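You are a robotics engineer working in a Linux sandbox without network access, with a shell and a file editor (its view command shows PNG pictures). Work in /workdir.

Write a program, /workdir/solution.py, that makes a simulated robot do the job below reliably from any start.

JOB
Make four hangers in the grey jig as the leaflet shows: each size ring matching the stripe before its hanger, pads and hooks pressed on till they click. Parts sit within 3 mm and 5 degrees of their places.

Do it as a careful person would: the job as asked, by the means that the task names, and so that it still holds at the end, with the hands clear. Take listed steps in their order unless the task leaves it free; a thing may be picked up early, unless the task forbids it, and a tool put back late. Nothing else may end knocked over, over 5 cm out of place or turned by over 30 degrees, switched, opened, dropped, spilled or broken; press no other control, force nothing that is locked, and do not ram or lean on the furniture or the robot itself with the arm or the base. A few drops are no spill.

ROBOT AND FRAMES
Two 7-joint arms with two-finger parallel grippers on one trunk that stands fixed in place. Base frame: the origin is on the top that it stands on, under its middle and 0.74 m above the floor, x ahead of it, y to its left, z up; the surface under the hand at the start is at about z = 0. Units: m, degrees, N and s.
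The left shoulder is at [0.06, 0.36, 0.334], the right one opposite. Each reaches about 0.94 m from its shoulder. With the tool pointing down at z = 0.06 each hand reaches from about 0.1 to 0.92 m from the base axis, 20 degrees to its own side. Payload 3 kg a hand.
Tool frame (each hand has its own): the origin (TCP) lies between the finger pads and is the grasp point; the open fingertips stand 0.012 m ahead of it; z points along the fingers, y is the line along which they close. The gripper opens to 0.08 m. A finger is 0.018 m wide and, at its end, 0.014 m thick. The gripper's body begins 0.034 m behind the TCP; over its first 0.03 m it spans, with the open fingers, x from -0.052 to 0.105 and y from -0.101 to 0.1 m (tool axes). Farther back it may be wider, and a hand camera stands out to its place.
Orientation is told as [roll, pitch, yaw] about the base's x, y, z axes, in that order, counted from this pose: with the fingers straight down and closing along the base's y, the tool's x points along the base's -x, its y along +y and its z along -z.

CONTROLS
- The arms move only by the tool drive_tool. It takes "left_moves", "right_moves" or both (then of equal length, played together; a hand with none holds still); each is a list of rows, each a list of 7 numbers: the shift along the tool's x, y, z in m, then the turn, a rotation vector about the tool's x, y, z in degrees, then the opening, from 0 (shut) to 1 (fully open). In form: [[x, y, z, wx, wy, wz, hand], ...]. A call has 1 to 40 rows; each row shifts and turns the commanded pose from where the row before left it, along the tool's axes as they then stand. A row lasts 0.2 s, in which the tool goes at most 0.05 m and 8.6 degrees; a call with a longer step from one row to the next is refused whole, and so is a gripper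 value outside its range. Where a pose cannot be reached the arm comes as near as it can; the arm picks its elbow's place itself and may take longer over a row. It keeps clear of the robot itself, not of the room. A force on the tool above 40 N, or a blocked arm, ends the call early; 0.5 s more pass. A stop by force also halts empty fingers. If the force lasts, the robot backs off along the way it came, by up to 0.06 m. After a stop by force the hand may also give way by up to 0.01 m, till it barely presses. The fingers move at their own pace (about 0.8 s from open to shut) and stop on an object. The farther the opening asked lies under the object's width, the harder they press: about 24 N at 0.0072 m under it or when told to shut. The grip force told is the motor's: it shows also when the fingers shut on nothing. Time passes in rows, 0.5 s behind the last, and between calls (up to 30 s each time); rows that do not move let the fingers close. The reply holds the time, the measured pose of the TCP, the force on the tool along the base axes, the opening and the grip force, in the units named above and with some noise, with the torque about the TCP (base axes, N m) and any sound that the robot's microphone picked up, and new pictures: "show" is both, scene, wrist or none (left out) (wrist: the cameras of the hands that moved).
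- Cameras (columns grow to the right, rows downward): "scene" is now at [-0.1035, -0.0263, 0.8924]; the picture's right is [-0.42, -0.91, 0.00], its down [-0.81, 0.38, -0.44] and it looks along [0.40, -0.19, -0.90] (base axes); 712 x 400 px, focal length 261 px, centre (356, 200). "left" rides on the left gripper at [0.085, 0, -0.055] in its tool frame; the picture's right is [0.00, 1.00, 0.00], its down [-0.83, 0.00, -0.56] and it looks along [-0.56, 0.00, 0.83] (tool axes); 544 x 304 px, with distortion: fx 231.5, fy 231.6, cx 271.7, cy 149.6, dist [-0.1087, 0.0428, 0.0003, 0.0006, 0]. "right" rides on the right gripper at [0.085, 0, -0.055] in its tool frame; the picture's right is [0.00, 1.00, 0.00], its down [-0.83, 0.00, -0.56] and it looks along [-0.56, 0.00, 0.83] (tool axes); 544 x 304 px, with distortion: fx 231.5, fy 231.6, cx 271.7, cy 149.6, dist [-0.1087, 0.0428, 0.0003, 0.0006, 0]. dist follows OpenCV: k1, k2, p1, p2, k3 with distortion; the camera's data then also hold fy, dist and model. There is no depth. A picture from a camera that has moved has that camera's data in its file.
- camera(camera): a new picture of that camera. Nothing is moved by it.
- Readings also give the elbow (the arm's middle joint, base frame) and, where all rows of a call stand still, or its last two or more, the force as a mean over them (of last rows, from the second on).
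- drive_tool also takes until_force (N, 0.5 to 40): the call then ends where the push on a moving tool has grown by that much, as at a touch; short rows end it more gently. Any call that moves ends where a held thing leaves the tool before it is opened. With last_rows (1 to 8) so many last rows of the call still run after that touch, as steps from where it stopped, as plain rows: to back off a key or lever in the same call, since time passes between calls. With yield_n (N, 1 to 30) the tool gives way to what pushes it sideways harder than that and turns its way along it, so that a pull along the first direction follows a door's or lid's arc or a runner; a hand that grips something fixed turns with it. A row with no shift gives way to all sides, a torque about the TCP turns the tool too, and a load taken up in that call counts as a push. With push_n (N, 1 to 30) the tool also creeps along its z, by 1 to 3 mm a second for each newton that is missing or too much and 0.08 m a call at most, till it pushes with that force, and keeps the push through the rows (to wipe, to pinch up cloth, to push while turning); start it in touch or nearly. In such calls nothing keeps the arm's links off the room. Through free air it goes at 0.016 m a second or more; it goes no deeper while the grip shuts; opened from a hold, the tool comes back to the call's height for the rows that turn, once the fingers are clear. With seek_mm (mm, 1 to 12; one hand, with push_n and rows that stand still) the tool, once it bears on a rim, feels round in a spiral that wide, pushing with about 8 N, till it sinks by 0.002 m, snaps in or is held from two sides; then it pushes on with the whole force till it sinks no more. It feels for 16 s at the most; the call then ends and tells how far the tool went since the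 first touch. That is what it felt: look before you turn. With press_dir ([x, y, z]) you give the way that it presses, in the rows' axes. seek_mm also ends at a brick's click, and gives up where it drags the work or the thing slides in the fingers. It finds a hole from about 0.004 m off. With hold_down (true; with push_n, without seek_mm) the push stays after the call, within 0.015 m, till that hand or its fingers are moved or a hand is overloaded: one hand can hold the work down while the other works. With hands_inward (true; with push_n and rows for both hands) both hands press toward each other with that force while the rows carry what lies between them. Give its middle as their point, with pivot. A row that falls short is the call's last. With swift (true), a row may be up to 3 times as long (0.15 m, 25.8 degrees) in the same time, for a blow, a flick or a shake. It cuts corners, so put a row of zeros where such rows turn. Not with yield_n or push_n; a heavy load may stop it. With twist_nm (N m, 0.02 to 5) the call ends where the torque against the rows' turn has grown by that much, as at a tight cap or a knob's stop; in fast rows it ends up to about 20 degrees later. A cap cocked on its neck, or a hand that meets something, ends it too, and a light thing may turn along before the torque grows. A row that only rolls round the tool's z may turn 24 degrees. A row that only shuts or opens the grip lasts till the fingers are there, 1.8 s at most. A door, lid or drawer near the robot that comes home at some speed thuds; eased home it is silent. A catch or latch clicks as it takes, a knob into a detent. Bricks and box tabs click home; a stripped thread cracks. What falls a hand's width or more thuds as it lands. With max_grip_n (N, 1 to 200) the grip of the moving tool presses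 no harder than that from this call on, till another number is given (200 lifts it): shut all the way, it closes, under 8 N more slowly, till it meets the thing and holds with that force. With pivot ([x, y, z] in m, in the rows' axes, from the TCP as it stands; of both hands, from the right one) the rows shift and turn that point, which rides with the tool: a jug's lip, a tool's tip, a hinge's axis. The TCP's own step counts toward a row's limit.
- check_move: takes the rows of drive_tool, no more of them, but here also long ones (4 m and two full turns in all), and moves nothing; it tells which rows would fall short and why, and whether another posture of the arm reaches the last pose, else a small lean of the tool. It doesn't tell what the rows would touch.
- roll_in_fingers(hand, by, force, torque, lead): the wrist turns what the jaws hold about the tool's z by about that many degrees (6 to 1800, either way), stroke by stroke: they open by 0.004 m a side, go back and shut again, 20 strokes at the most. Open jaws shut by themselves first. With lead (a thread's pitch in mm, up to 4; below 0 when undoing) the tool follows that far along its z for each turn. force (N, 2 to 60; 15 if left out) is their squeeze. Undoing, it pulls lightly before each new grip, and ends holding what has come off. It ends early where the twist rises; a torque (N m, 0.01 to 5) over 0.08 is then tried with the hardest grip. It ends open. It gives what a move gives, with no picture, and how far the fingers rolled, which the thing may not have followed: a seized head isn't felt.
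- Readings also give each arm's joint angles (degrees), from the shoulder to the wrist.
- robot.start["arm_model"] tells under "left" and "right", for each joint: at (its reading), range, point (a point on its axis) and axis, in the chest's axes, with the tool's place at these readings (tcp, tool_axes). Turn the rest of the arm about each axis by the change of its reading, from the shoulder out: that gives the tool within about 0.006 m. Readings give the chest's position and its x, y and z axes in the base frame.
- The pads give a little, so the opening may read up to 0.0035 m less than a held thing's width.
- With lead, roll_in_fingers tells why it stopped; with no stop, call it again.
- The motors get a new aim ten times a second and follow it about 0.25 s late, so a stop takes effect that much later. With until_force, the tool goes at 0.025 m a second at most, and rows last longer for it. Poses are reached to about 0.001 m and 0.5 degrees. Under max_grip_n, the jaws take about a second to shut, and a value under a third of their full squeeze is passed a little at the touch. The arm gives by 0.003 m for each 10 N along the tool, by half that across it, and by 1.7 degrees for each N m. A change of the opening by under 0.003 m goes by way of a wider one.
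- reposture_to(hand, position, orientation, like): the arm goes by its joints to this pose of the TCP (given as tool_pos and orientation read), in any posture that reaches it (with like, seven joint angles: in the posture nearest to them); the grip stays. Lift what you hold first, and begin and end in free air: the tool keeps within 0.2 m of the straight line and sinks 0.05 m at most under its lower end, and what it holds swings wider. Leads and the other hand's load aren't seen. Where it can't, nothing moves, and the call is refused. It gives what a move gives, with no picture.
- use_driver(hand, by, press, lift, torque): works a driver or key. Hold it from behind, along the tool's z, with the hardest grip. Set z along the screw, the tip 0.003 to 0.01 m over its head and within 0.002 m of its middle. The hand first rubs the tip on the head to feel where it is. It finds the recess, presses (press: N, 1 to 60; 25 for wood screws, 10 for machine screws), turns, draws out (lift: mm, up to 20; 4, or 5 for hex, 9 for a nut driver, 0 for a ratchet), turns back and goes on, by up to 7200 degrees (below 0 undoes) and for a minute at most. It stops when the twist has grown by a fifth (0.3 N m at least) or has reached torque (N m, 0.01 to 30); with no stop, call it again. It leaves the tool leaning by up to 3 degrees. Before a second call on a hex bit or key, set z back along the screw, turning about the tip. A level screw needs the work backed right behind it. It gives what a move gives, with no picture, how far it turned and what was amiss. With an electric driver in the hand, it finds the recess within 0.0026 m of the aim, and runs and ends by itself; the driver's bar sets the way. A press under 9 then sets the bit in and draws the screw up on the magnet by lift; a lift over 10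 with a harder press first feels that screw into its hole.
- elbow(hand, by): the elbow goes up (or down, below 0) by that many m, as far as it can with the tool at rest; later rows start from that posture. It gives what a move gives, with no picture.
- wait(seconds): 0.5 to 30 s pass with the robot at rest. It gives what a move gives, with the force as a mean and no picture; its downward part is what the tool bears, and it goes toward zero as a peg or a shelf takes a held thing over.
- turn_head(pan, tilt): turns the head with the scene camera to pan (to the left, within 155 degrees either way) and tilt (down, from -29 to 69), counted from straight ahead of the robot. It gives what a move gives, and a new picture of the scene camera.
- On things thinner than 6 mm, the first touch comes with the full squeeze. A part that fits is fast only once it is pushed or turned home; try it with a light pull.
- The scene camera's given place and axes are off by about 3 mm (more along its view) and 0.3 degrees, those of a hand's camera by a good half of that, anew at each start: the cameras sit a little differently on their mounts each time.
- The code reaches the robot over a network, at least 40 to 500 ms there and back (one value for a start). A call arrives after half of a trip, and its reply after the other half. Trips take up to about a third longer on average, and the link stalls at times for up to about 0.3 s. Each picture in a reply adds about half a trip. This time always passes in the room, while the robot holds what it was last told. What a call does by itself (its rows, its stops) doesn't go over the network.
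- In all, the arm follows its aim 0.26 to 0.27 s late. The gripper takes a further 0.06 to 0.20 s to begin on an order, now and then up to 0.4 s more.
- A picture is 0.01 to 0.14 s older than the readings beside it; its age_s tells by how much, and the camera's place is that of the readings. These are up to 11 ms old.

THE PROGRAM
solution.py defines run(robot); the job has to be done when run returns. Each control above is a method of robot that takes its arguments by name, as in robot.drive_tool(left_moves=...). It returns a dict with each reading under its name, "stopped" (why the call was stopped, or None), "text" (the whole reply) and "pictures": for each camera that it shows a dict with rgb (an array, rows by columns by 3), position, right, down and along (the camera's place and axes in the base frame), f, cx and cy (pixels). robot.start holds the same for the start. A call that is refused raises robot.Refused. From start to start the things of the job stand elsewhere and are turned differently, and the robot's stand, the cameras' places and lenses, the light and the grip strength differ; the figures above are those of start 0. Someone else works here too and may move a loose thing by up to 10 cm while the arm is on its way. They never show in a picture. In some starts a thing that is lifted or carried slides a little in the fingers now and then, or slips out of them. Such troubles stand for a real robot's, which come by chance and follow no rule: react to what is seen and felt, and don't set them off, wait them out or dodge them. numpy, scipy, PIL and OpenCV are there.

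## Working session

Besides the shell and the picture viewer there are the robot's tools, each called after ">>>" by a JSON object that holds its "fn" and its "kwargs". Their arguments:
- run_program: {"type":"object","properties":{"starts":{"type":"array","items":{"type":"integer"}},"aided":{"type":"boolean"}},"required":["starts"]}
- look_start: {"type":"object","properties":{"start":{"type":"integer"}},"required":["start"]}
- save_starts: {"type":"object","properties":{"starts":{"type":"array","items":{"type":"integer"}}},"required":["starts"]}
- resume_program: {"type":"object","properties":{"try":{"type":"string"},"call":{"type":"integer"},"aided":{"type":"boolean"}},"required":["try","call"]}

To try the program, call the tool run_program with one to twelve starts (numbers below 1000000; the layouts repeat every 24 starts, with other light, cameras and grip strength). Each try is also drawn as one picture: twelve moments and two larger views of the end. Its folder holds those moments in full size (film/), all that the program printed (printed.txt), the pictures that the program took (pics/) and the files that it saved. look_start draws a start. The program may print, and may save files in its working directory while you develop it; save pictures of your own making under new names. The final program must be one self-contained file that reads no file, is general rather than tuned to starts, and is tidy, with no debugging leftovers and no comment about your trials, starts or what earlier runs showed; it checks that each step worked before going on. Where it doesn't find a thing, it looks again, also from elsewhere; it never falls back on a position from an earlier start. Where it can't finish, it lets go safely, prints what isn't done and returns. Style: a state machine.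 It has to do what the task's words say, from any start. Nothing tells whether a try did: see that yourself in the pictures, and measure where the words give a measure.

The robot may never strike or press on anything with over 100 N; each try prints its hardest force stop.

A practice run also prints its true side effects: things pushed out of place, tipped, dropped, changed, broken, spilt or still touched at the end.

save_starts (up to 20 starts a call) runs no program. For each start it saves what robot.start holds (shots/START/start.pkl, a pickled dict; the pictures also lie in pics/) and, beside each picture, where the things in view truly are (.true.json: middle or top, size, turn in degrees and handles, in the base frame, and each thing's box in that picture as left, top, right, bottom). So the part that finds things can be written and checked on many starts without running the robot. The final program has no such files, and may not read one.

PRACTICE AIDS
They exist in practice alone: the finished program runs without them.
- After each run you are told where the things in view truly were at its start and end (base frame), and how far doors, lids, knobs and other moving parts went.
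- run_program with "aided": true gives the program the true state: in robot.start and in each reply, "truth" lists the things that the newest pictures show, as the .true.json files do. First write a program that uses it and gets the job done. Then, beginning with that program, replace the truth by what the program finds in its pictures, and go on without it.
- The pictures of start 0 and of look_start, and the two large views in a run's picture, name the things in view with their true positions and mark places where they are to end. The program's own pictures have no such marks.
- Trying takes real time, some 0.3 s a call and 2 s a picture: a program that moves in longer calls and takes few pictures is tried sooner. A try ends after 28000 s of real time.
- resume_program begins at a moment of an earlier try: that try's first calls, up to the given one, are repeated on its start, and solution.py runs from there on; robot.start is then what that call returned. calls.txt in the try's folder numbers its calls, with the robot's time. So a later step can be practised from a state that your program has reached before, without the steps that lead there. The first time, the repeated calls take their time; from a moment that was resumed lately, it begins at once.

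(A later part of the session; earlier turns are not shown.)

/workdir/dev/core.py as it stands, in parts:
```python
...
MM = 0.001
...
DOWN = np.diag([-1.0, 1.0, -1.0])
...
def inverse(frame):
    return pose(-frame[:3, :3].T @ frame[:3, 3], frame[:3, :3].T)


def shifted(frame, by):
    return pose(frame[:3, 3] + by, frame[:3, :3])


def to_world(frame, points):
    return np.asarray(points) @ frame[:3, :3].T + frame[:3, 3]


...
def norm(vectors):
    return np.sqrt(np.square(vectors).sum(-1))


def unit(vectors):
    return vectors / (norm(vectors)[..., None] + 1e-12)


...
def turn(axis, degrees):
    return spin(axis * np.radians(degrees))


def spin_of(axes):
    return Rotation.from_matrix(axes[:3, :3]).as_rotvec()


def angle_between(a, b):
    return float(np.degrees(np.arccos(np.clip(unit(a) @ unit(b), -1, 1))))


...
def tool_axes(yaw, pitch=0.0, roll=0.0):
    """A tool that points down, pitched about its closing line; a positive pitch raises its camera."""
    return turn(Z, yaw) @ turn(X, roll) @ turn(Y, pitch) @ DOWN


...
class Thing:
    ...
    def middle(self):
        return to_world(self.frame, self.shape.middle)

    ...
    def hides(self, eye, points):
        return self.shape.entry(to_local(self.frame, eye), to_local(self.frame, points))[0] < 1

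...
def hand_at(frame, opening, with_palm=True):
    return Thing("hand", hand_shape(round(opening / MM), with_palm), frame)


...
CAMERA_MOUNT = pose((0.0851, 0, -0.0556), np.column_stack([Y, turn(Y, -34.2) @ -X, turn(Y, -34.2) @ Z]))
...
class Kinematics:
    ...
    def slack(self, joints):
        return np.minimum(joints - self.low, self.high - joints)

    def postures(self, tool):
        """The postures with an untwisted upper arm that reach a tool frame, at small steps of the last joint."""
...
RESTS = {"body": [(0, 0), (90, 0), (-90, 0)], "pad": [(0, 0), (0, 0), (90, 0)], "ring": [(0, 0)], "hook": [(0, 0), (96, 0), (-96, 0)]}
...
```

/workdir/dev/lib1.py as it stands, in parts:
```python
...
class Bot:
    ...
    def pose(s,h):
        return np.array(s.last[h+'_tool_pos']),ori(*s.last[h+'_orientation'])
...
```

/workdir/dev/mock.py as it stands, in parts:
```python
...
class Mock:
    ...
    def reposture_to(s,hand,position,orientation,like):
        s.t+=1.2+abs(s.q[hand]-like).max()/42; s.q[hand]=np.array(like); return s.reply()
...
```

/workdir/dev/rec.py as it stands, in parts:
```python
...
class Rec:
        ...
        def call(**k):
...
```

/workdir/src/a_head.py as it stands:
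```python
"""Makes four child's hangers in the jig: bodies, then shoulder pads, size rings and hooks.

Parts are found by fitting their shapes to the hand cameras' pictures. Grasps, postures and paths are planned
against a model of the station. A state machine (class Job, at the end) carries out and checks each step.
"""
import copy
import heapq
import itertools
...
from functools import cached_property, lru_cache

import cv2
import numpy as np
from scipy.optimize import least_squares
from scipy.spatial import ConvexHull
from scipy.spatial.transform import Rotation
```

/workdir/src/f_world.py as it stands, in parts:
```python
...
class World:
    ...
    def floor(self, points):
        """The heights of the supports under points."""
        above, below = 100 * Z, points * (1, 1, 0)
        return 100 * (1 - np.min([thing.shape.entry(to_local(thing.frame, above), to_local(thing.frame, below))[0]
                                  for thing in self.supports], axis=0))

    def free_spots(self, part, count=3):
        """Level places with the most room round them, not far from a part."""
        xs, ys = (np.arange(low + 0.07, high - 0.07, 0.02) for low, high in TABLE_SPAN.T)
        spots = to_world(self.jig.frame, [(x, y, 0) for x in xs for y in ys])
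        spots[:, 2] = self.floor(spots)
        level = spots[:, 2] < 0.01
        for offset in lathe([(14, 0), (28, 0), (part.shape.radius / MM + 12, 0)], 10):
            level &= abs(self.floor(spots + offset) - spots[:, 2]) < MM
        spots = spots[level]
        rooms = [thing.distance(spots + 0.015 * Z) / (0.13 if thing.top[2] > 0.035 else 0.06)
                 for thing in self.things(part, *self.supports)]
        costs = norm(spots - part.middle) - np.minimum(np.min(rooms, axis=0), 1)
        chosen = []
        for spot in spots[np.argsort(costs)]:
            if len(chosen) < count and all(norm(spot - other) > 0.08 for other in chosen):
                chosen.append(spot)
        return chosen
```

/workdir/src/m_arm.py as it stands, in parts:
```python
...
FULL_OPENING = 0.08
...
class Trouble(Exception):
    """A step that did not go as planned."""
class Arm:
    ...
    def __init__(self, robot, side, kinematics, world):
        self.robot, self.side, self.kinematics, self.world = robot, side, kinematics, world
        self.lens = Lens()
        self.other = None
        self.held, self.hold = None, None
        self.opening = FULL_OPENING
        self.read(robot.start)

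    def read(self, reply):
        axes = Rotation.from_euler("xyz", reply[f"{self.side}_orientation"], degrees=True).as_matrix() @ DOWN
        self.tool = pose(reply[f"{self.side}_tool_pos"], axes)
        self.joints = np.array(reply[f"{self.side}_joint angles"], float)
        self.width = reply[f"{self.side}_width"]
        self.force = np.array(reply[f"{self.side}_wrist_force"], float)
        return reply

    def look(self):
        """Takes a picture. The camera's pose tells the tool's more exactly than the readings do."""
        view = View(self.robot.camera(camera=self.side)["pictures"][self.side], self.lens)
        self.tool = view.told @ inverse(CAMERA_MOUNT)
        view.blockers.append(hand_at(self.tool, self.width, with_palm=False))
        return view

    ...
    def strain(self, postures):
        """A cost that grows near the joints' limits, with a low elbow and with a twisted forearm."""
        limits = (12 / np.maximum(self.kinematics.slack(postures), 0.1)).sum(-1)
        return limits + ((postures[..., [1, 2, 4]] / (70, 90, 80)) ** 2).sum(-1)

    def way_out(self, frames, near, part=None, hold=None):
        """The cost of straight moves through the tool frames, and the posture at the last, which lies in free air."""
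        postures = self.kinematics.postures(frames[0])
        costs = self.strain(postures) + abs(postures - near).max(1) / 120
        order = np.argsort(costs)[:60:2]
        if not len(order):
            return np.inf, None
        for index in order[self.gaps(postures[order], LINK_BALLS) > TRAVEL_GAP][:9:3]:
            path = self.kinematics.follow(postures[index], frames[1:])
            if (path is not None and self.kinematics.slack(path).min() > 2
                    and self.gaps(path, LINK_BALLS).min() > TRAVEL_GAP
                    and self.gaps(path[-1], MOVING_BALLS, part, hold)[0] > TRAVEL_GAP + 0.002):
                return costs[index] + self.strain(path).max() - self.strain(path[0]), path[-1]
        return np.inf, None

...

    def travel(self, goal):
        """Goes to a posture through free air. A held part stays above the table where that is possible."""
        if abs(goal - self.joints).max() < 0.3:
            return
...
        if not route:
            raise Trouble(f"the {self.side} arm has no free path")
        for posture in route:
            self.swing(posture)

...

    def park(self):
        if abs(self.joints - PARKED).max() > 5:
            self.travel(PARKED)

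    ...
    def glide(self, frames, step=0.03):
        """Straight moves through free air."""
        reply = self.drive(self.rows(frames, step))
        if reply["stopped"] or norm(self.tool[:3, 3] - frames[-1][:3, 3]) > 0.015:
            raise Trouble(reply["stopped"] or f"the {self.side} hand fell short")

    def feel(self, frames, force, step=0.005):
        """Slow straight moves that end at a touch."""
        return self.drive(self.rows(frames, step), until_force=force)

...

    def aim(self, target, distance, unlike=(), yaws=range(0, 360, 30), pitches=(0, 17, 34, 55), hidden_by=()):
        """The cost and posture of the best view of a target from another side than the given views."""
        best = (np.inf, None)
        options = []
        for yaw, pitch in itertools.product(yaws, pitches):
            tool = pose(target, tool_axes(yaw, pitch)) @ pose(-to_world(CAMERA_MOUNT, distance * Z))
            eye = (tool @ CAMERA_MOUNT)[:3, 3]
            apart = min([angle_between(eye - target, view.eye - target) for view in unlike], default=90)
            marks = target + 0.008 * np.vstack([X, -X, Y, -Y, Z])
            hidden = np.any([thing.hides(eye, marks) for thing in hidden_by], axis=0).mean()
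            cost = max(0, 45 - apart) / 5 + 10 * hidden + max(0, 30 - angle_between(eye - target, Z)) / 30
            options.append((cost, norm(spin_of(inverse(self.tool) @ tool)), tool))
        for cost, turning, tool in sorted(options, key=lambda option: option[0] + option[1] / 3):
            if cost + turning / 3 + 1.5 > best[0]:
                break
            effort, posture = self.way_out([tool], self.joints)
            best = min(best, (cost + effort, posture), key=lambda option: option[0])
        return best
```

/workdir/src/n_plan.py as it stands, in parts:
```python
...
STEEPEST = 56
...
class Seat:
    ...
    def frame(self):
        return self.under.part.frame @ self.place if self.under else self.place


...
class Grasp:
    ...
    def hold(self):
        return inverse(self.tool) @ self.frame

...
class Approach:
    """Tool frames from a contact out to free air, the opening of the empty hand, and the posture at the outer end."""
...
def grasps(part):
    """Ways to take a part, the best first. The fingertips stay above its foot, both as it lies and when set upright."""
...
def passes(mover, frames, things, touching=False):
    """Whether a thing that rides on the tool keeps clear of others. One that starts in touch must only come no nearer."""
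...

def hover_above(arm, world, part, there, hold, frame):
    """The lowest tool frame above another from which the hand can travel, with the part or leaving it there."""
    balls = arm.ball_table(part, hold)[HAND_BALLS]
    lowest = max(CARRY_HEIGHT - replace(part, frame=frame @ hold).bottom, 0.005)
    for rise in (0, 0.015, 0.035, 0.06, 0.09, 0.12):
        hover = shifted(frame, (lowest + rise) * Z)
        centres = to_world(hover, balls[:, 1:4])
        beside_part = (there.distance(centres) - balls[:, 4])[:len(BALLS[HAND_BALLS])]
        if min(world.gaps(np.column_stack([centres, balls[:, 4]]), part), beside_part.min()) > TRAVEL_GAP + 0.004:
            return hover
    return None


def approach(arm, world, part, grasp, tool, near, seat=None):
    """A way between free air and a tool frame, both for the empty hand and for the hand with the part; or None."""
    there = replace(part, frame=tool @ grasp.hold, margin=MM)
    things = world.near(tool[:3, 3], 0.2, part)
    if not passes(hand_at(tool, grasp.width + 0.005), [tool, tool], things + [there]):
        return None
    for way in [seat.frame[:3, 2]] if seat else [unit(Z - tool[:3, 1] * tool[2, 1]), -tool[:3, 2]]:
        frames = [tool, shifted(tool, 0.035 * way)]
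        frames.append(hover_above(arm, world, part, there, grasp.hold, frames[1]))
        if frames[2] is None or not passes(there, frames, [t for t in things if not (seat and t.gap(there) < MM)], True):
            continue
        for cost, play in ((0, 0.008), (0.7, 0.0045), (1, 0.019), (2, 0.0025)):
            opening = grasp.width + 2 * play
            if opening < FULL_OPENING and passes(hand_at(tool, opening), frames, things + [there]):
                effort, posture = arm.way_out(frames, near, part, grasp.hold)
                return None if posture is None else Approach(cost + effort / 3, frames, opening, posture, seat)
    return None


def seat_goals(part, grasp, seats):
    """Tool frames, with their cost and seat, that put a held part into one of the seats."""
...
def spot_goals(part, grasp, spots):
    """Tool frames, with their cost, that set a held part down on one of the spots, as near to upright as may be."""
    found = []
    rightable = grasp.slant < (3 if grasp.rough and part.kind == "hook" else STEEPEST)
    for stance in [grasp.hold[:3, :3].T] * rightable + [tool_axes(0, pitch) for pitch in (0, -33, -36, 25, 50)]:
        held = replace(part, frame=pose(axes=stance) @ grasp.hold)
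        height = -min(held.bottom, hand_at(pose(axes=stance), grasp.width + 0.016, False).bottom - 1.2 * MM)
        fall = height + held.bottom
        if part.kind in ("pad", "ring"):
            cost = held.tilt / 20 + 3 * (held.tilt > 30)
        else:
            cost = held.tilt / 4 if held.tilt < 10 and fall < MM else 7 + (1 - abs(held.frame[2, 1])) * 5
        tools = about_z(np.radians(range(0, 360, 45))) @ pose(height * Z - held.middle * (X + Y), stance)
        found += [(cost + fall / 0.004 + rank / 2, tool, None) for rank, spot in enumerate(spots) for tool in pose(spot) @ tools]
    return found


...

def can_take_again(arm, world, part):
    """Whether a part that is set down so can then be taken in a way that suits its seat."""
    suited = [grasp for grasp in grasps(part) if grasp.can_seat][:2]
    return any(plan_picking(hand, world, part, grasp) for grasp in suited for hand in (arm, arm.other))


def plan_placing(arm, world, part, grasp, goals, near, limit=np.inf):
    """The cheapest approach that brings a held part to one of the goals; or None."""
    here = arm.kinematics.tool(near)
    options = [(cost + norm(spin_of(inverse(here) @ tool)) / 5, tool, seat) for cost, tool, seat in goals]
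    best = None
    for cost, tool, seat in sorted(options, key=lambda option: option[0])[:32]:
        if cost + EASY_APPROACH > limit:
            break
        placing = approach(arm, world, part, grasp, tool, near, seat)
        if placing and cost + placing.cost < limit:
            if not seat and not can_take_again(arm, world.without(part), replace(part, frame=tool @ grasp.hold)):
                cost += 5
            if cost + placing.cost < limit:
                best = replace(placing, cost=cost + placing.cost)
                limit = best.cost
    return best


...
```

```bash
cd /workdir && python - <<'E'
p='src/n_plan.py'; s=open(p).read()
s=s.replace('def hover_above(arm, world, part, there, hold, frame):','def hover_above(arm, world, part, there, hold, frame, way):')
s=s.replace('hover = shifted(frame, (lowest + rise) * Z)','hover = shifted(frame, (lowest + rise) * way / way[2])')
s=s.replace('''    for way in [seat.frame[:3, 2]] if seat else [unit(Z - tool[:3, 1] * tool[2, 1]), -tool[:3, 2]]:
        frames = [tool, shifted(tool, 0.035 * way)]
        frames.append(hover_above(arm, world, part, there, grasp.hold, frames[1]))
''','''    up, back = unit(Z - tool[:3, 1] * tool[2, 1]), -tool[:3, 2]
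    ways = [(seat.frame[:3, 2], Z)] if seat else [(up, Z)] + [(back, Z), (back, back)] * (angle_between(up, back) > 5)
    for first, then in ways:
        frames = [tool, shifted(tool, 0.035 * first)]
        frames.append(hover_above(arm, world, part, there, grasp.hold, frames[1], then))
''')
s=s.replace('''        for cost, play in ((0, 0.008), (0.7, 0.0045), (1, 0.019), (2, 0.0025)):
            opening = grasp.width + 2 * play
            if opening < FULL_OPENING and passes(hand_at(tool, opening), frames, things + [there]):
                effort, posture = arm.way_out(frames, near, part, grasp.hold)
                return None if posture is None else Approach(cost + effort / 3, frames, opening, posture, seat)
''','''        effort, posture = arm.way_out(frames, near, part, grasp.hold)
        for cost, play in ((0, 0.008), (0.7, 0.0045), (1, 0.019), (2, 0.0025)) if posture is not None else ():
            opening = grasp.width + 2 * play
            if opening < FULL_OPENING and passes(hand_at(tool, opening), frames, things + [there]):
                return Approach(cost + effort / 3, frames, opening, posture, seat)
''')
s=s.replace('''    if not passes(hand_at(tool, grasp.width + 0.005), [tool, tool], things + [there]):
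''','''    if not (len(arm.kinematics.postures(tool)) and passes(hand_at(tool, grasp.width + 0.005), [tool, tool], things + [there])):
''')
s=s.replace('''    rightable = grasp.slant < (3 if grasp.rough and part.kind == "hook" else STEEPEST)
    for stance in [grasp.hold[:3, :3].T] * rightable + [''','''    steady = not grasp.rough or part.tilt < 10
    for stance in [grasp.hold[:3, :3].T] * (grasp.slant < STEEPEST) + [''')
s=s.replace("cost = held.tilt / 4 if held.tilt < 10 and fall < MM else 7 + (1 - abs(held.frame[2, 1])) * 5","cost = held.tilt / 4 if steady and held.tilt < 10 and fall < MM else 9 + (1 - abs(held.frame[2, 1])) * 20")
s=s.replace('''    suited = [grasp for grasp in grasps(part) if grasp.can_seat][:2]
''','''    part = settled(part, world)
    suited = [grasp for grasp in grasps(part) if grasp.slant < 46 and not grasp.rough][:2]
''')
s=s.replace('''def can_take_again(''','''def settled(part, world):
    """The part as it comes to rest when it is let go just above a level place."""
    ups = [turn(X, side * tilt)[2] for tilt, _ in RESTS[part.kind] for side in (1, -1)]
    up = max((part.frame[:3, :3] @ up for up in ups), key=lambda up: up[2])
    tipping = pose(part.middle, turn(unit(np.cross(up, Z)), angle_between(up, Z))) @ pose(-part.middle)
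    part = replace(part, frame=tipping @ part.frame)
    return replace(part, frame=shifted(part.frame, (world.floor(part.middle[None])[0] - part.bottom) * Z))


def can_take_again(''')
s=s.replace("                cost += 5\n","                cost += 8\n")
open(p,'w').write(s)
p='src/f_world.py'; s=open(p).read()
s=s.replace('''        costs = norm(spots - part.middle) - np.minimum(np.min(rooms, axis=0), 1)''','''        rooms += [mount.distance(spots + 0.1 * Z) / 0.25 for mount in self.mounts if mount.kind == "column"]
        costs = norm(spots - part.middle) - np.minimum(np.min(rooms, axis=0), 1)''').replace("norm(spot - other) > 0.08","norm(spot - other) > 0.15")
open(p,'w').write(s)

p='src/m_arm.py'; s=open(p).read()
s=s.replace('''        self.opening = FULL_OPENING
''','''        self.opening = FULL_OPENING
        self.way_back, self.barred = [], []
''',1)
s=s.replace('''        costs = self.strain(postures) + abs(postures - near).max(1) / 120
        order = np.argsort(costs)[:60:2]''','''        costs = self.strain(postures) + abs(postures - near).max(1) / 120
        order = np.argsort(costs)[:60:2]''')
s=s.replace('''            if (path is not None and self.kinematics.slack(path).min() > 2
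''','''            if (path is not None and self.kinematics.slack(path).min() > 2
                    and all(abs(path[-1] - barred).max() > 12 for barred in self.barred)
''')
a=s.index('    def travel('); b=s.index('    def park(')
s=s[:a]+'''    def bar(self, posture, why):
        """Keeps later plans away from a posture that turned out to be of no use."""
        self.barred.append(posture)
        return Trouble(f"the {self.side} arm {why}")

    def travel(self, goal):
        """Goes to a posture through free air. A held part stays above the table where that is possible."""
        if abs(goal - self.joints).max() < 0.3:
            return
        route = (self.held and self.route(goal, over_table=True)) or self.route(goal) or self.route(goal, extra=120)
        if not (route and all(self.swing(posture) for posture in route)):
            raise self.bar(goal, "has no free path")

    def swing(self, goal, splits=2):
        """One move by the joints, halved if it is too wide for one call. Returns whether the robot took it."""
        tools = self.kinematics.frames(np.linspace(self.joints, goal, 20))[:, 7]
        places = tools[:, :3, 3]
        if splits and (norm(places - np.linspace(places[0], places[-1], 20)).max() > 0.17
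                       or places[:, 2].min() < places[[0, -1], 2].min() - 0.04):
            return self.swing((self.joints + goal) / 2, splits - 1) and self.swing(goal, splits - 1)
        angles = Rotation.from_matrix(tools[-1, :3, :3] @ DOWN).as_euler("xyz", degrees=True)
        try:
            reply = self.read(self.robot.reposture_to(hand=self.side, position=places[-1].tolist(),
                                                      orientation=angles.tolist(), like=goal.tolist()))
        except self.robot.Refused:
            return False
        if reply["stopped"]:
            raise self.bar(goal, f"was stopped: {reply['stopped']}")
        return True

'''+s[b:]
s=s.replace('''    def feel(self''','''    def withdraw(self):
        """Goes back out to free air the way that the hand came in."""
        frames, self.way_back = [frame for frame in self.way_back if frame[2, 3] > self.tool[2, 3] + MM], []
        if frames:
            self.glide(frames, 0.02)

    def feel(self''')
a=s.index('    def aim(')
s=s[:a]+'''    def aim(self, target, distance, unlike=(), yaws=range(0, 360, 30), pitches=(0, 17, 34, 55), hidden_by=()):
        """The cost and posture of the best view of a target from another side than the given views."""
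        best = (np.inf, None)
        options = []
        marks = target + 0.008 * np.vstack([X, -X, Y, -Y, Z])
        for yaw, pitch in itertools.product(yaws, pitches):
            tool = pose(target, tool_axes(yaw, pitch)) @ pose(-to_world(CAMERA_MOUNT, distance * Z))
            eye = (tool @ CAMERA_MOUNT)[:3, 3]
            apart = min([angle_between(eye - target, view.eye - target) for view in unlike], default=90)
            hidden = np.any([thing.hides(eye, marks) for thing in hidden_by], axis=0).mean()
            cost = max(0, 45 - apart) / 5 + 20 * hidden + max(0, 30 - angle_between(eye - target, Z)) / 20
            options.append((cost, norm(spin_of(inverse(self.tool) @ tool)), tool))
        for cost, turning, tool in sorted(options, key=lambda option: option[0] + option[1] / 3):
            if cost + turning / 3 + 2 > best[0]:
                break
            effort, posture = self.way_out([tool], self.joints)
            best = min(best, (cost + effort, posture), key=lambda option: option[0])
        return best

    def view(self, target, distances, **wishes):
        """Takes a picture of a target from a good place, if there is one: a list of one view or none."""
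        for _ in range(3):
            best = (np.inf, None)
            for distance in distances:
                if best[0] > 8:
                    best = min(best, self.aim(target, distance, **wishes), key=lambda option: option[0])
            if best[1] is None:
                break
            with suppress(Trouble):
                self.travel(best[1])
                return [self.look()]
        return []


'''
open(p,'w').write(s)
p='src/a_head.py'; s=open(p).read(); s=s.replace('from dataclasses','from contextlib import suppress\nfrom dataclasses'); open(p,'w').write(s)
E
grep -rh "seek\|push_n" dev/e*.py dev/lib1.py | cut -c1-220 | head; grep -h "snap\|went since" runs/00[4-7]*/printed.txt runs/00[4-7]*/log.txt 2>/dev/null | cut -c1-420 | head -12
```

```text
            b.still(L,3,push_n=10,seek_mm=4,tag='seek')
        if k==0: b.still(H,10,push_n=10,press_dir=d,tag='push10');b.still(H,10,push_n=20,press_dir=d,tag='push20')
        else: b.still(H,3,push_n=20,seek_mm=4,press_dir=d,tag='seek')
    if b.pose(H)[0][2]>.09: b.still(H,3,push_n=8,seek_mm=4,tag='seek')
    b.still(H,3,push_n=20,seek_mm=4,tag='seek'); b.truth(H,'hook','hookin')
        if L['stopped'] or 'push_n' in k or np.linalg.norm(s.pose(h)[0]-s.cmd[h][0])>.004 and np.linalg.norm(L[h+'_wrist_force'])<3: s.cmd[h]=s.pose(h)
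snap leaf
snap leaf1
snap leaf2
snap leaf3
snap leaf4
snap leaf5
snap jig0
snap jig1
snap jig2
snap jig3
snap rack0
snap rack1
```

```bash
cd /workdir && ls src dev && wc -l src/* && cat src/a_head.py src/b_geom.py src/c_shapes.py
```

```text
dev:
c1.py
c2.py
c3.py
c4.py
c5.py
c6.py
c7.py
c8.py
collect.py
core.py
data.py
e1.py
e2.py
e3.py
e4.py
e5.py
k1.py
lib0.py
lib1.py
m.py
mock.py
rec.py
t1.py
t10.py
t11.py
t12.py
t13.py
t14.py
t15.py
t16.py
t17.py
t18.py
t19.py
t2.py
t3.py
t4.py
t5.py
t6.py
t7.py
t8.py
t9.py
v1.py

src:
a_head.py
b_geom.py
c_shapes.py
d_kin.py
e_view.py
f_world.py
g_fit.py
h_station.py
i_parts.py
m_arm.py
n_plan.py
   18 src/a_head.py
  203 src/b_geom.py
  100 src/c_shapes.py
  115 src/d_kin.py
   98 src/e_view.py
   88 src/f_world.py
   96 src/g_fit.py
  102 src/h_station.py
  242 src/i_parts.py
  233 src/m_arm.py
  256 src/n_plan.py
 1551 total
"""Makes four child's hangers in the jig: bodies, then shoulder pads, size rings and hooks.

Parts are found by fitting their shapes to the hand cameras' pictures. Grasps, postures and paths are planned
against a model of the station. A state machine (class Job, at the end) carries out and checks each step.
"""
import copy
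import heapq
import itertools
from contextlib import suppress
from dataclasses import dataclass, field, replace
from functools import cached_property, lru_cache

import cv2
import numpy as np
from scipy.optimize import least_squares
from scipy.spatial import ConvexHull
from scipy.spatial.transform import Rotation

# ---------------------------------------------------------------------------------------------------- geometry

MM = 0.001
X, Y, Z = np.eye(3)
DOWN = np.diag([-1.0, 1.0, -1.0])


def pose(place=(0, 0, 0), axes=np.eye(3)):
    matrix = np.eye(4)
    matrix[:3, :3] = axes
    matrix[:3, 3] = place
    return matrix


def inverse(frame):
    return pose(-frame[:3, :3].T @ frame[:3, 3], frame[:3, :3].T)


def shifted(frame, by):
    return pose(frame[:3, 3] + by, frame[:3, :3])


def to_world(frame, points):
    return np.asarray(points) @ frame[:3, :3].T + frame[:3, 3]


def to_local(frame, points):
    return (np.asarray(points) - frame[:3, 3]) @ frame[:3, :3]


def norm(vectors):
    return np.sqrt(np.square(vectors).sum(-1))


def unit(vectors):
    return vectors / (norm(vectors)[..., None] + 1e-12)


def spin(vector):
    """The rotation matrix of a rotation vector in radians."""
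    return cv2.Rodrigues(np.asarray(vector, float))[0]


def turn(axis, degrees):
    return spin(axis * np.radians(degrees))


def spin_of(axes):
    return Rotation.from_matrix(axes[:3, :3]).as_rotvec()


def angle_between(a, b):
    return float(np.degrees(np.arccos(np.clip(unit(a) @ unit(b), -1, 1))))


def heading(vector):
    return np.degrees(np.arctan2(vector[1], vector[0]))


def tool_axes(yaw, pitch=0.0, roll=0.0):
    """A tool that points down, pitched about its closing line; a positive pitch raises its camera."""
    return turn(Z, yaw) @ turn(X, roll) @ turn(Y, pitch) @ DOWN


def box(xs, ys, zs):
    return np.array(list(itertools.product(xs, ys, zs))) * MM


def slab(outline, half_width):
    """An outline in x and z, drawn out along y."""
    return np.array([(x, y, z) for x, z in outline for y in (-half_width, half_width)]) * MM


def lathe(profile, sides=20):
    angles = np.linspace(0, 2 * np.pi, sides, endpoint=False)
    return np.array([(r * np.cos(a), r * np.sin(a), z) for r, z in profile for a in angles]) * MM


def wire(path, radius, sides=8):
    """The mitred pieces of a round wire along a path in x and z."""
    points = np.array([(x, 0, z) for x, z in path], float)
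    along = unit(np.diff(points, axis=0))
    across = np.cross(Y, unit(np.vstack([along[:1], along[:-1] + along[1:], along[-1:]])))
    circle = lathe([(radius, 0)], sides)
    joints = [point * MM + circle[:, :2] @ (side, Y) for point, side in zip(points, across)]
    return [np.vstack(ends) for ends in zip(joints, joints[1:])]


class Shape:
    """A union of convex pieces, with points along their edges for fitting and for clearance checks."""

    def __init__(self, pieces, spacing):
        self.pieces = pieces
        hulls = [ConvexHull(piece) for piece in pieces]
        planes = [np.unique(hull.equations.round(7), axis=0) for hull in hulls]
        self.planes = np.vstack(planes)
        self.first_plane = np.cumsum([0] + [len(p) for p in planes[:-1]])
        samples = np.array([sample for hull in hulls for sample in self._edge_samples(hull, spacing * MM)])
        self.edge, stretch, self.face_a, self.face_b = self._without_seams(samples).transpose(1, 0, 2)
        self.tangent, self.length = unit(stretch), norm(stretch)
        self.corners = np.vstack(pieces)
        points = np.vstack([self.corners, samples[:, 0]])
        points = points[self.distance(points) > -0.5 * MM]
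        self.points = points[np.unique(np.round(points / (0.5 * spacing * MM)), axis=0, return_index=True)[1]]
        self.middle = (self.corners.min(0) + self.corners.max(0)) / 2
        self.half = self.corners.max(0) - self.middle
        self.radius = norm(self.corners - self.middle).max()

    @staticmethod
    def _edge_samples(hull, spacing):
        normals = hull.equations[:, :3]
        for i, neighbours in enumerate(hull.neighbors):
            for corner, j in enumerate(neighbours):
                if j > i and normals[i] @ normals[j] < 0.9999:
                    start, end = hull.points[np.delete(hull.simplices[i], corner)]
                    count = max(1, round(norm(end - start) / spacing))
                    for part in (np.arange(count) + 0.5) / count:
                        yield start + part * (end - start), (end - start) / count, normals[i], normals[j]

    def _without_seams(self, samples):
        """Keeps edges between two open faces. Where two pieces meet at an angle, their open faces make one edge."""
        place, _, face_a, face_b = samples.transpose(1, 0, 2)
        open_a, open_b = (self.distance(place - 0.5 * MM * unit(np.cross(np.cross(face, other), face)) + 0.1 * MM * face) > 0
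                          for face, other in ((face_a, face_b), (face_b, face_a)))
        halves = samples[open_a != open_b]
        halves[:, 2] = np.where(open_a[:, None], face_a, face_b)[open_a != open_b]
        i, j = np.nonzero(np.triu(norm(halves[:, None, 0] - halves[:, 0]) < 1e-6, 1))
        joined = np.concatenate([halves[i, :3], halves[j, 2:3]], axis=1)
        return np.vstack([samples[open_a & open_b], joined[norm(joined[:, 2] - joined[:, 3]) > 0.01]])

    def distance(self, points):
        """A lower bound of the distance of points in the shape's own frame; negative inside."""
        heights = points @ self.planes[:, :3].T + self.planes[:, 3]
        return np.maximum.reduceat(heights, self.first_plane, axis=-1).min(-1)

    def entry(self, eye, points):
        """How far along each line from the eye to a point it enters the shape (1 is at the point), and by which plane."""
        height = self.planes[:, :3] @ eye + self.planes[:, 3]
        slope = (points - eye) @ self.planes[:, :3].T + 1e-12
        crossing = -height / slope
        entering = np.where(slope < 0, crossing, -np.inf)
        enter = np.maximum.reduceat(entering, self.first_plane, axis=1)
        leave = np.minimum.reduceat(np.where(slope > 0, crossing, np.inf), self.first_plane, axis=1)
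        first = np.where((enter < leave) & (leave > 0), enter, np.inf).min(1)
        return first, (entering == first[:, None]).argmax(1)


@dataclass(eq=False)
class Thing:
    """A shape at a pose. The margin is the room that the robot leaves round it."""
    kind: str
    shape: Shape
    frame: np.ndarray
    margin: float = 0.002
    colour: str = ""
    certainty: float = 0.0
    fitted: bool = False

    @property
    def name(self):
        return self.kind, self.colour

    @property
    def middle(self):
        return to_world(self.frame, self.shape.middle)

    @property
    def top(self):
        return np.r_[self.middle[:2], to_world(self.frame, self.shape.corners)[:, 2].max()]

    @property
    def bottom(self):
        return to_world(self.frame, self.shape.corners)[:, 2].min()

    @property
    def tilt(self):
        return angle_between(self.frame[:3, 2], Z)

    def distance(self, points):
        return self.shape.distance(to_local(self.frame, points))

    def hides(self, eye, points):
        return self.shape.entry(to_local(self.frame, eye), to_local(self.frame, points))[0] < 1

    def gap(self, other):
        apart = max(other.distance(self.middle) - self.shape.radius, self.distance(other.middle) - other.shape.radius)
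        if apart > 0.02:
            return apart
        least = 0.02
        for a, b in ((self, other), (other, self)):
            points = to_world(inverse(b.frame) @ a.frame, a.shape.points)
            near = points[norm(points - b.shape.middle) < b.shape.radius + 0.02]
            if len(near):
                least = min(least, b.shape.distance(near).min())
        return least

    def overlaps(self, other):
        """Whether the two share so much room that they cannot both be there."""
        return (norm(self.middle - other.middle) < self.shape.radius + other.shape.radius
                and max(np.mean(b.distance(to_world(a.frame, a.shape.points[::3])) < MM)
                        for a, b in ((self, other), (other, self))) > 0.2)


# ------------------------------------------------------------------------- the kit, the station and the hand (mm)

def mirrored(outlines):
    return [[(side * x, z) for x, z in outline] for outline in outlines for side in (-1, 1)]


BODY_OUTLINES = [[(0, 34), (30, 30), (30, 56), (14, 62), (0, 62)],
                 [(30, 30), (60, 15), (60, 42.4), (40, 52.2), (30, 56)],
                 [(60, 15), (78.5, 8), (78.5, 33), (60, 42.4)],
                 [(78.5, 8), (100, 0), (121.5, 0), (121.5, 28), (78.5, 28)],
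                 [(121.5, 0), (128, 0), (130, 4), (130, 20), (126, 30), (122, 32), (121.5, 28)]]
HOOK_WIRE = [(0, 21), (0, 27.2), (14.2, 40.8), (16.9, 48.5), (15.8, 56.1), (11.3, 62.8), (4.8, 66.5), (-2.7, 67),
             (-9.5, 64.3), (-14.7, 58.8), (-17, 51.4), (-16, 44.3)]
PAD_TOP = np.vstack([box((-20, 20), (-10.3, 10.3), (10,)), box((-20, 20), (-10, 10), (17,))])
RIB_PITCH = 6
RING_RIM = lathe([(11, 0), (11, 12), (4.6, 0), (4.6, 12)], 24).reshape(4, 24, 3)

SHAPES = {
    "body": Shape([slab(outline, 6) for outline in mirrored(BODY_OUTLINES)]
                  + [lathe([(4, 61), (4, 85), (3.4, 86)], 12)], 4),
    "pad": Shape([PAD_TOP] + [box((-20, 20), (7.3 * side, 10.3 * side), (0, 10)) for side in (-1, 1)], 2.5),
    "ring": Shape([RING_RIM[:, np.arange(k, k + 3) % 24].reshape(-1, 3) for k in range(0, 24, 2)], 2.5),
    "hook": Shape([lathe([(7.8, 0), (7.8, 17), (4, 22)], 16)] + wire(HOOK_WIRE, 2.7), 2.5),
}
PART_BALLS = {
    "body": np.array([(x, 0, 50 - 0.33 * abs(x), 24) for x in range(-120, 121, 24)] + [(0, 0, 74, 14)]) * MM,
    "pad": np.array([(-10, 0, 9, 17), (10, 0, 9, 17)]) * MM,
    "ring": np.array([(0, 0, 6, 13)]) * MM,
    "hook": np.array([(0, 0, 12, 15), (0, 0, 50, 22)]) * MM,
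}

# Places on a body. A hook in its place lies in the body's plane, its tip to the left as on the leaflet.
PAD_SEATS = [pose((x, 0, 0.018)) for x in (-0.1, 0.1)]
RING_SEAT = pose((0, 0, 0.062))
HOOK_SEAT = pose((0, 0, 0.074))
ACROSS = turn(Z, -90)

# The jig's frame lies on the table under its middle; x runs from each stripe to its slot.
SLOT_X = (np.arange(4) - 1.5) * 0.056
STRIPE_X = SLOT_X - 0.015
STRIPE_Z = 0.0124
STRIPES = Shape([box((-7, 7), (-50, 50), (-0.1, 0)) + (x, 0, STRIPE_Z) for x in STRIPE_X], 5)
JIG_SLOTS = [pose((x, 0, 0.012), ACROSS) for x in SLOT_X]
JIG_BLOCKS = [(-104, -90.5), (-77.5, -34.5), (-21.5, 21.5), (34.5, 77.5), (90.5, 104)]
JIG = Shape([box((-108, 108), (-140, 140), (0, 12))]
            + [box(xs, (95 * side, 131 * side), (12, 22)) for xs in JIG_BLOCKS for side in (-1, 1)]
            + [box((-104, 104), (131 * side, 139 * side), (12, 22)) for side in (-1, 1)], 8)

BOARD_TOP = 0.008
RACK_SLOTS = [pose((x, 0, BOARD_TOP), ACROSS) for x in (-0.043, 0.001, 0.045, 0.089)]
RACK = Shape([box((-125, 125), (-140, 140), (0, 8))]
             + [box((-63, 109), (95 * side, 138 * side), (8, 16)) for side in (-1, 1)], 8)
BOARD = Shape([box((-110, 110), (-140, 140), (0, 8))]
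              + [lathe([(3.8, 8), (3.8, 20)], 8) + (0.068, y, 0) for y in (-0.102, -0.034, 0.034, 0.102)], 8)

# The table top and the room round it, in the jig's frame.
TABLE_SPAN = np.array([(-0.384, -0.6), (0.161, 0.6)])
TABLE = Shape([box((-900, 900), (-1300, 1300), (-200, 0))], 500)
LEAFLET = Shape([slab([(159, 0), (308, 262), (370, 262), (370, 0)], 235)], 10)
BOXES = Shape([box((161, 366), (237 * side, 602 * side), (0, 60)) for side in (-1, 1)], 8)
CLOTHES = Shape([slab([(173, 60), (222, 125), (360, 125), (360, 60)], 172) + (0, 0.42 * side, 0)
                 for side in (-1, 1)], 12)
WALLS = Shape([box((360, 600), (-1300, 1300), (0, 1500)), box((-900, 600), (-1300, -1150), (0, 1500))], 500)
SHELF = Shape([slab([(115, 715), (370, 585), (370, 1300), (115, 1300)], 1300)], 500)
RAIL = Shape([box((30, 125), (615, 1300), (0, 850))], 500)

# The robot's fixed parts: the head's post in the base frame, and an arm's column under its shoulder.
POST = Shape([lathe([(52, 0), (52, 48), (40, 72)], 12), box((-110, 82), (-26, 26), (68, 116))]
             + wire([(-20, 100), (-150, 950)], 32), 8)
COLUMN = Shape([np.vstack([lathe([(74, 0), (74, 25), (60, 140)], 12), box((-155, -30), (-90, 90), (0, 25))]),
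                lathe([(58, 140), (58, 333)], 12)], 10)

FINGERTIP = box((-9, 9), (0,), (12,))
PALM = [np.vstack([box((-15, 15), (-98, 98), (-34,)), box((-22, 22), (-104, 104), (-48, -125))]),
        box((-31, 31), (-50, 50), (-105, -50)),
        box((-53, -31), (-20, 20), (-84, -48)),
        slab([(75, -64), (95, -51), (109, -71), (89, -85)], 14),
        slab([(30, -100), (30, -89), (82, -70), (85, -80)], 8),
        lathe([(46, -180), (46, -105)], 10)]


@lru_cache(maxsize=None)
def hand_shape(opening_mm, with_palm=True):
    half = opening_mm / 2
    fingers = []
    for side in (-1, 1):
        fingers.append(box((-9, 9), (side * half, side * (half + 14)), (-6, 12)))
        fingers.append(np.vstack([box((-9, 9), (side * (half + 8), side * (half + 14)), (-6,)),
                                  box((-11, 11), (side * (half + 8), side * (half + 27)), (-22, -34))]))
    return Shape(fingers + (PALM if with_palm else []), 6)


def hand_at(frame, opening, with_palm=True):
    return Thing("hand", hand_shape(round(opening / MM), with_palm), frame)


# The hand camera's place and axes (right, down, along) in the tool's frame.
CAMERA_MOUNT = pose((0.0851, 0, -0.0556), np.column_stack([Y, turn(Y, -34.2) @ -X, turn(Y, -34.2) @ Z]))
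```

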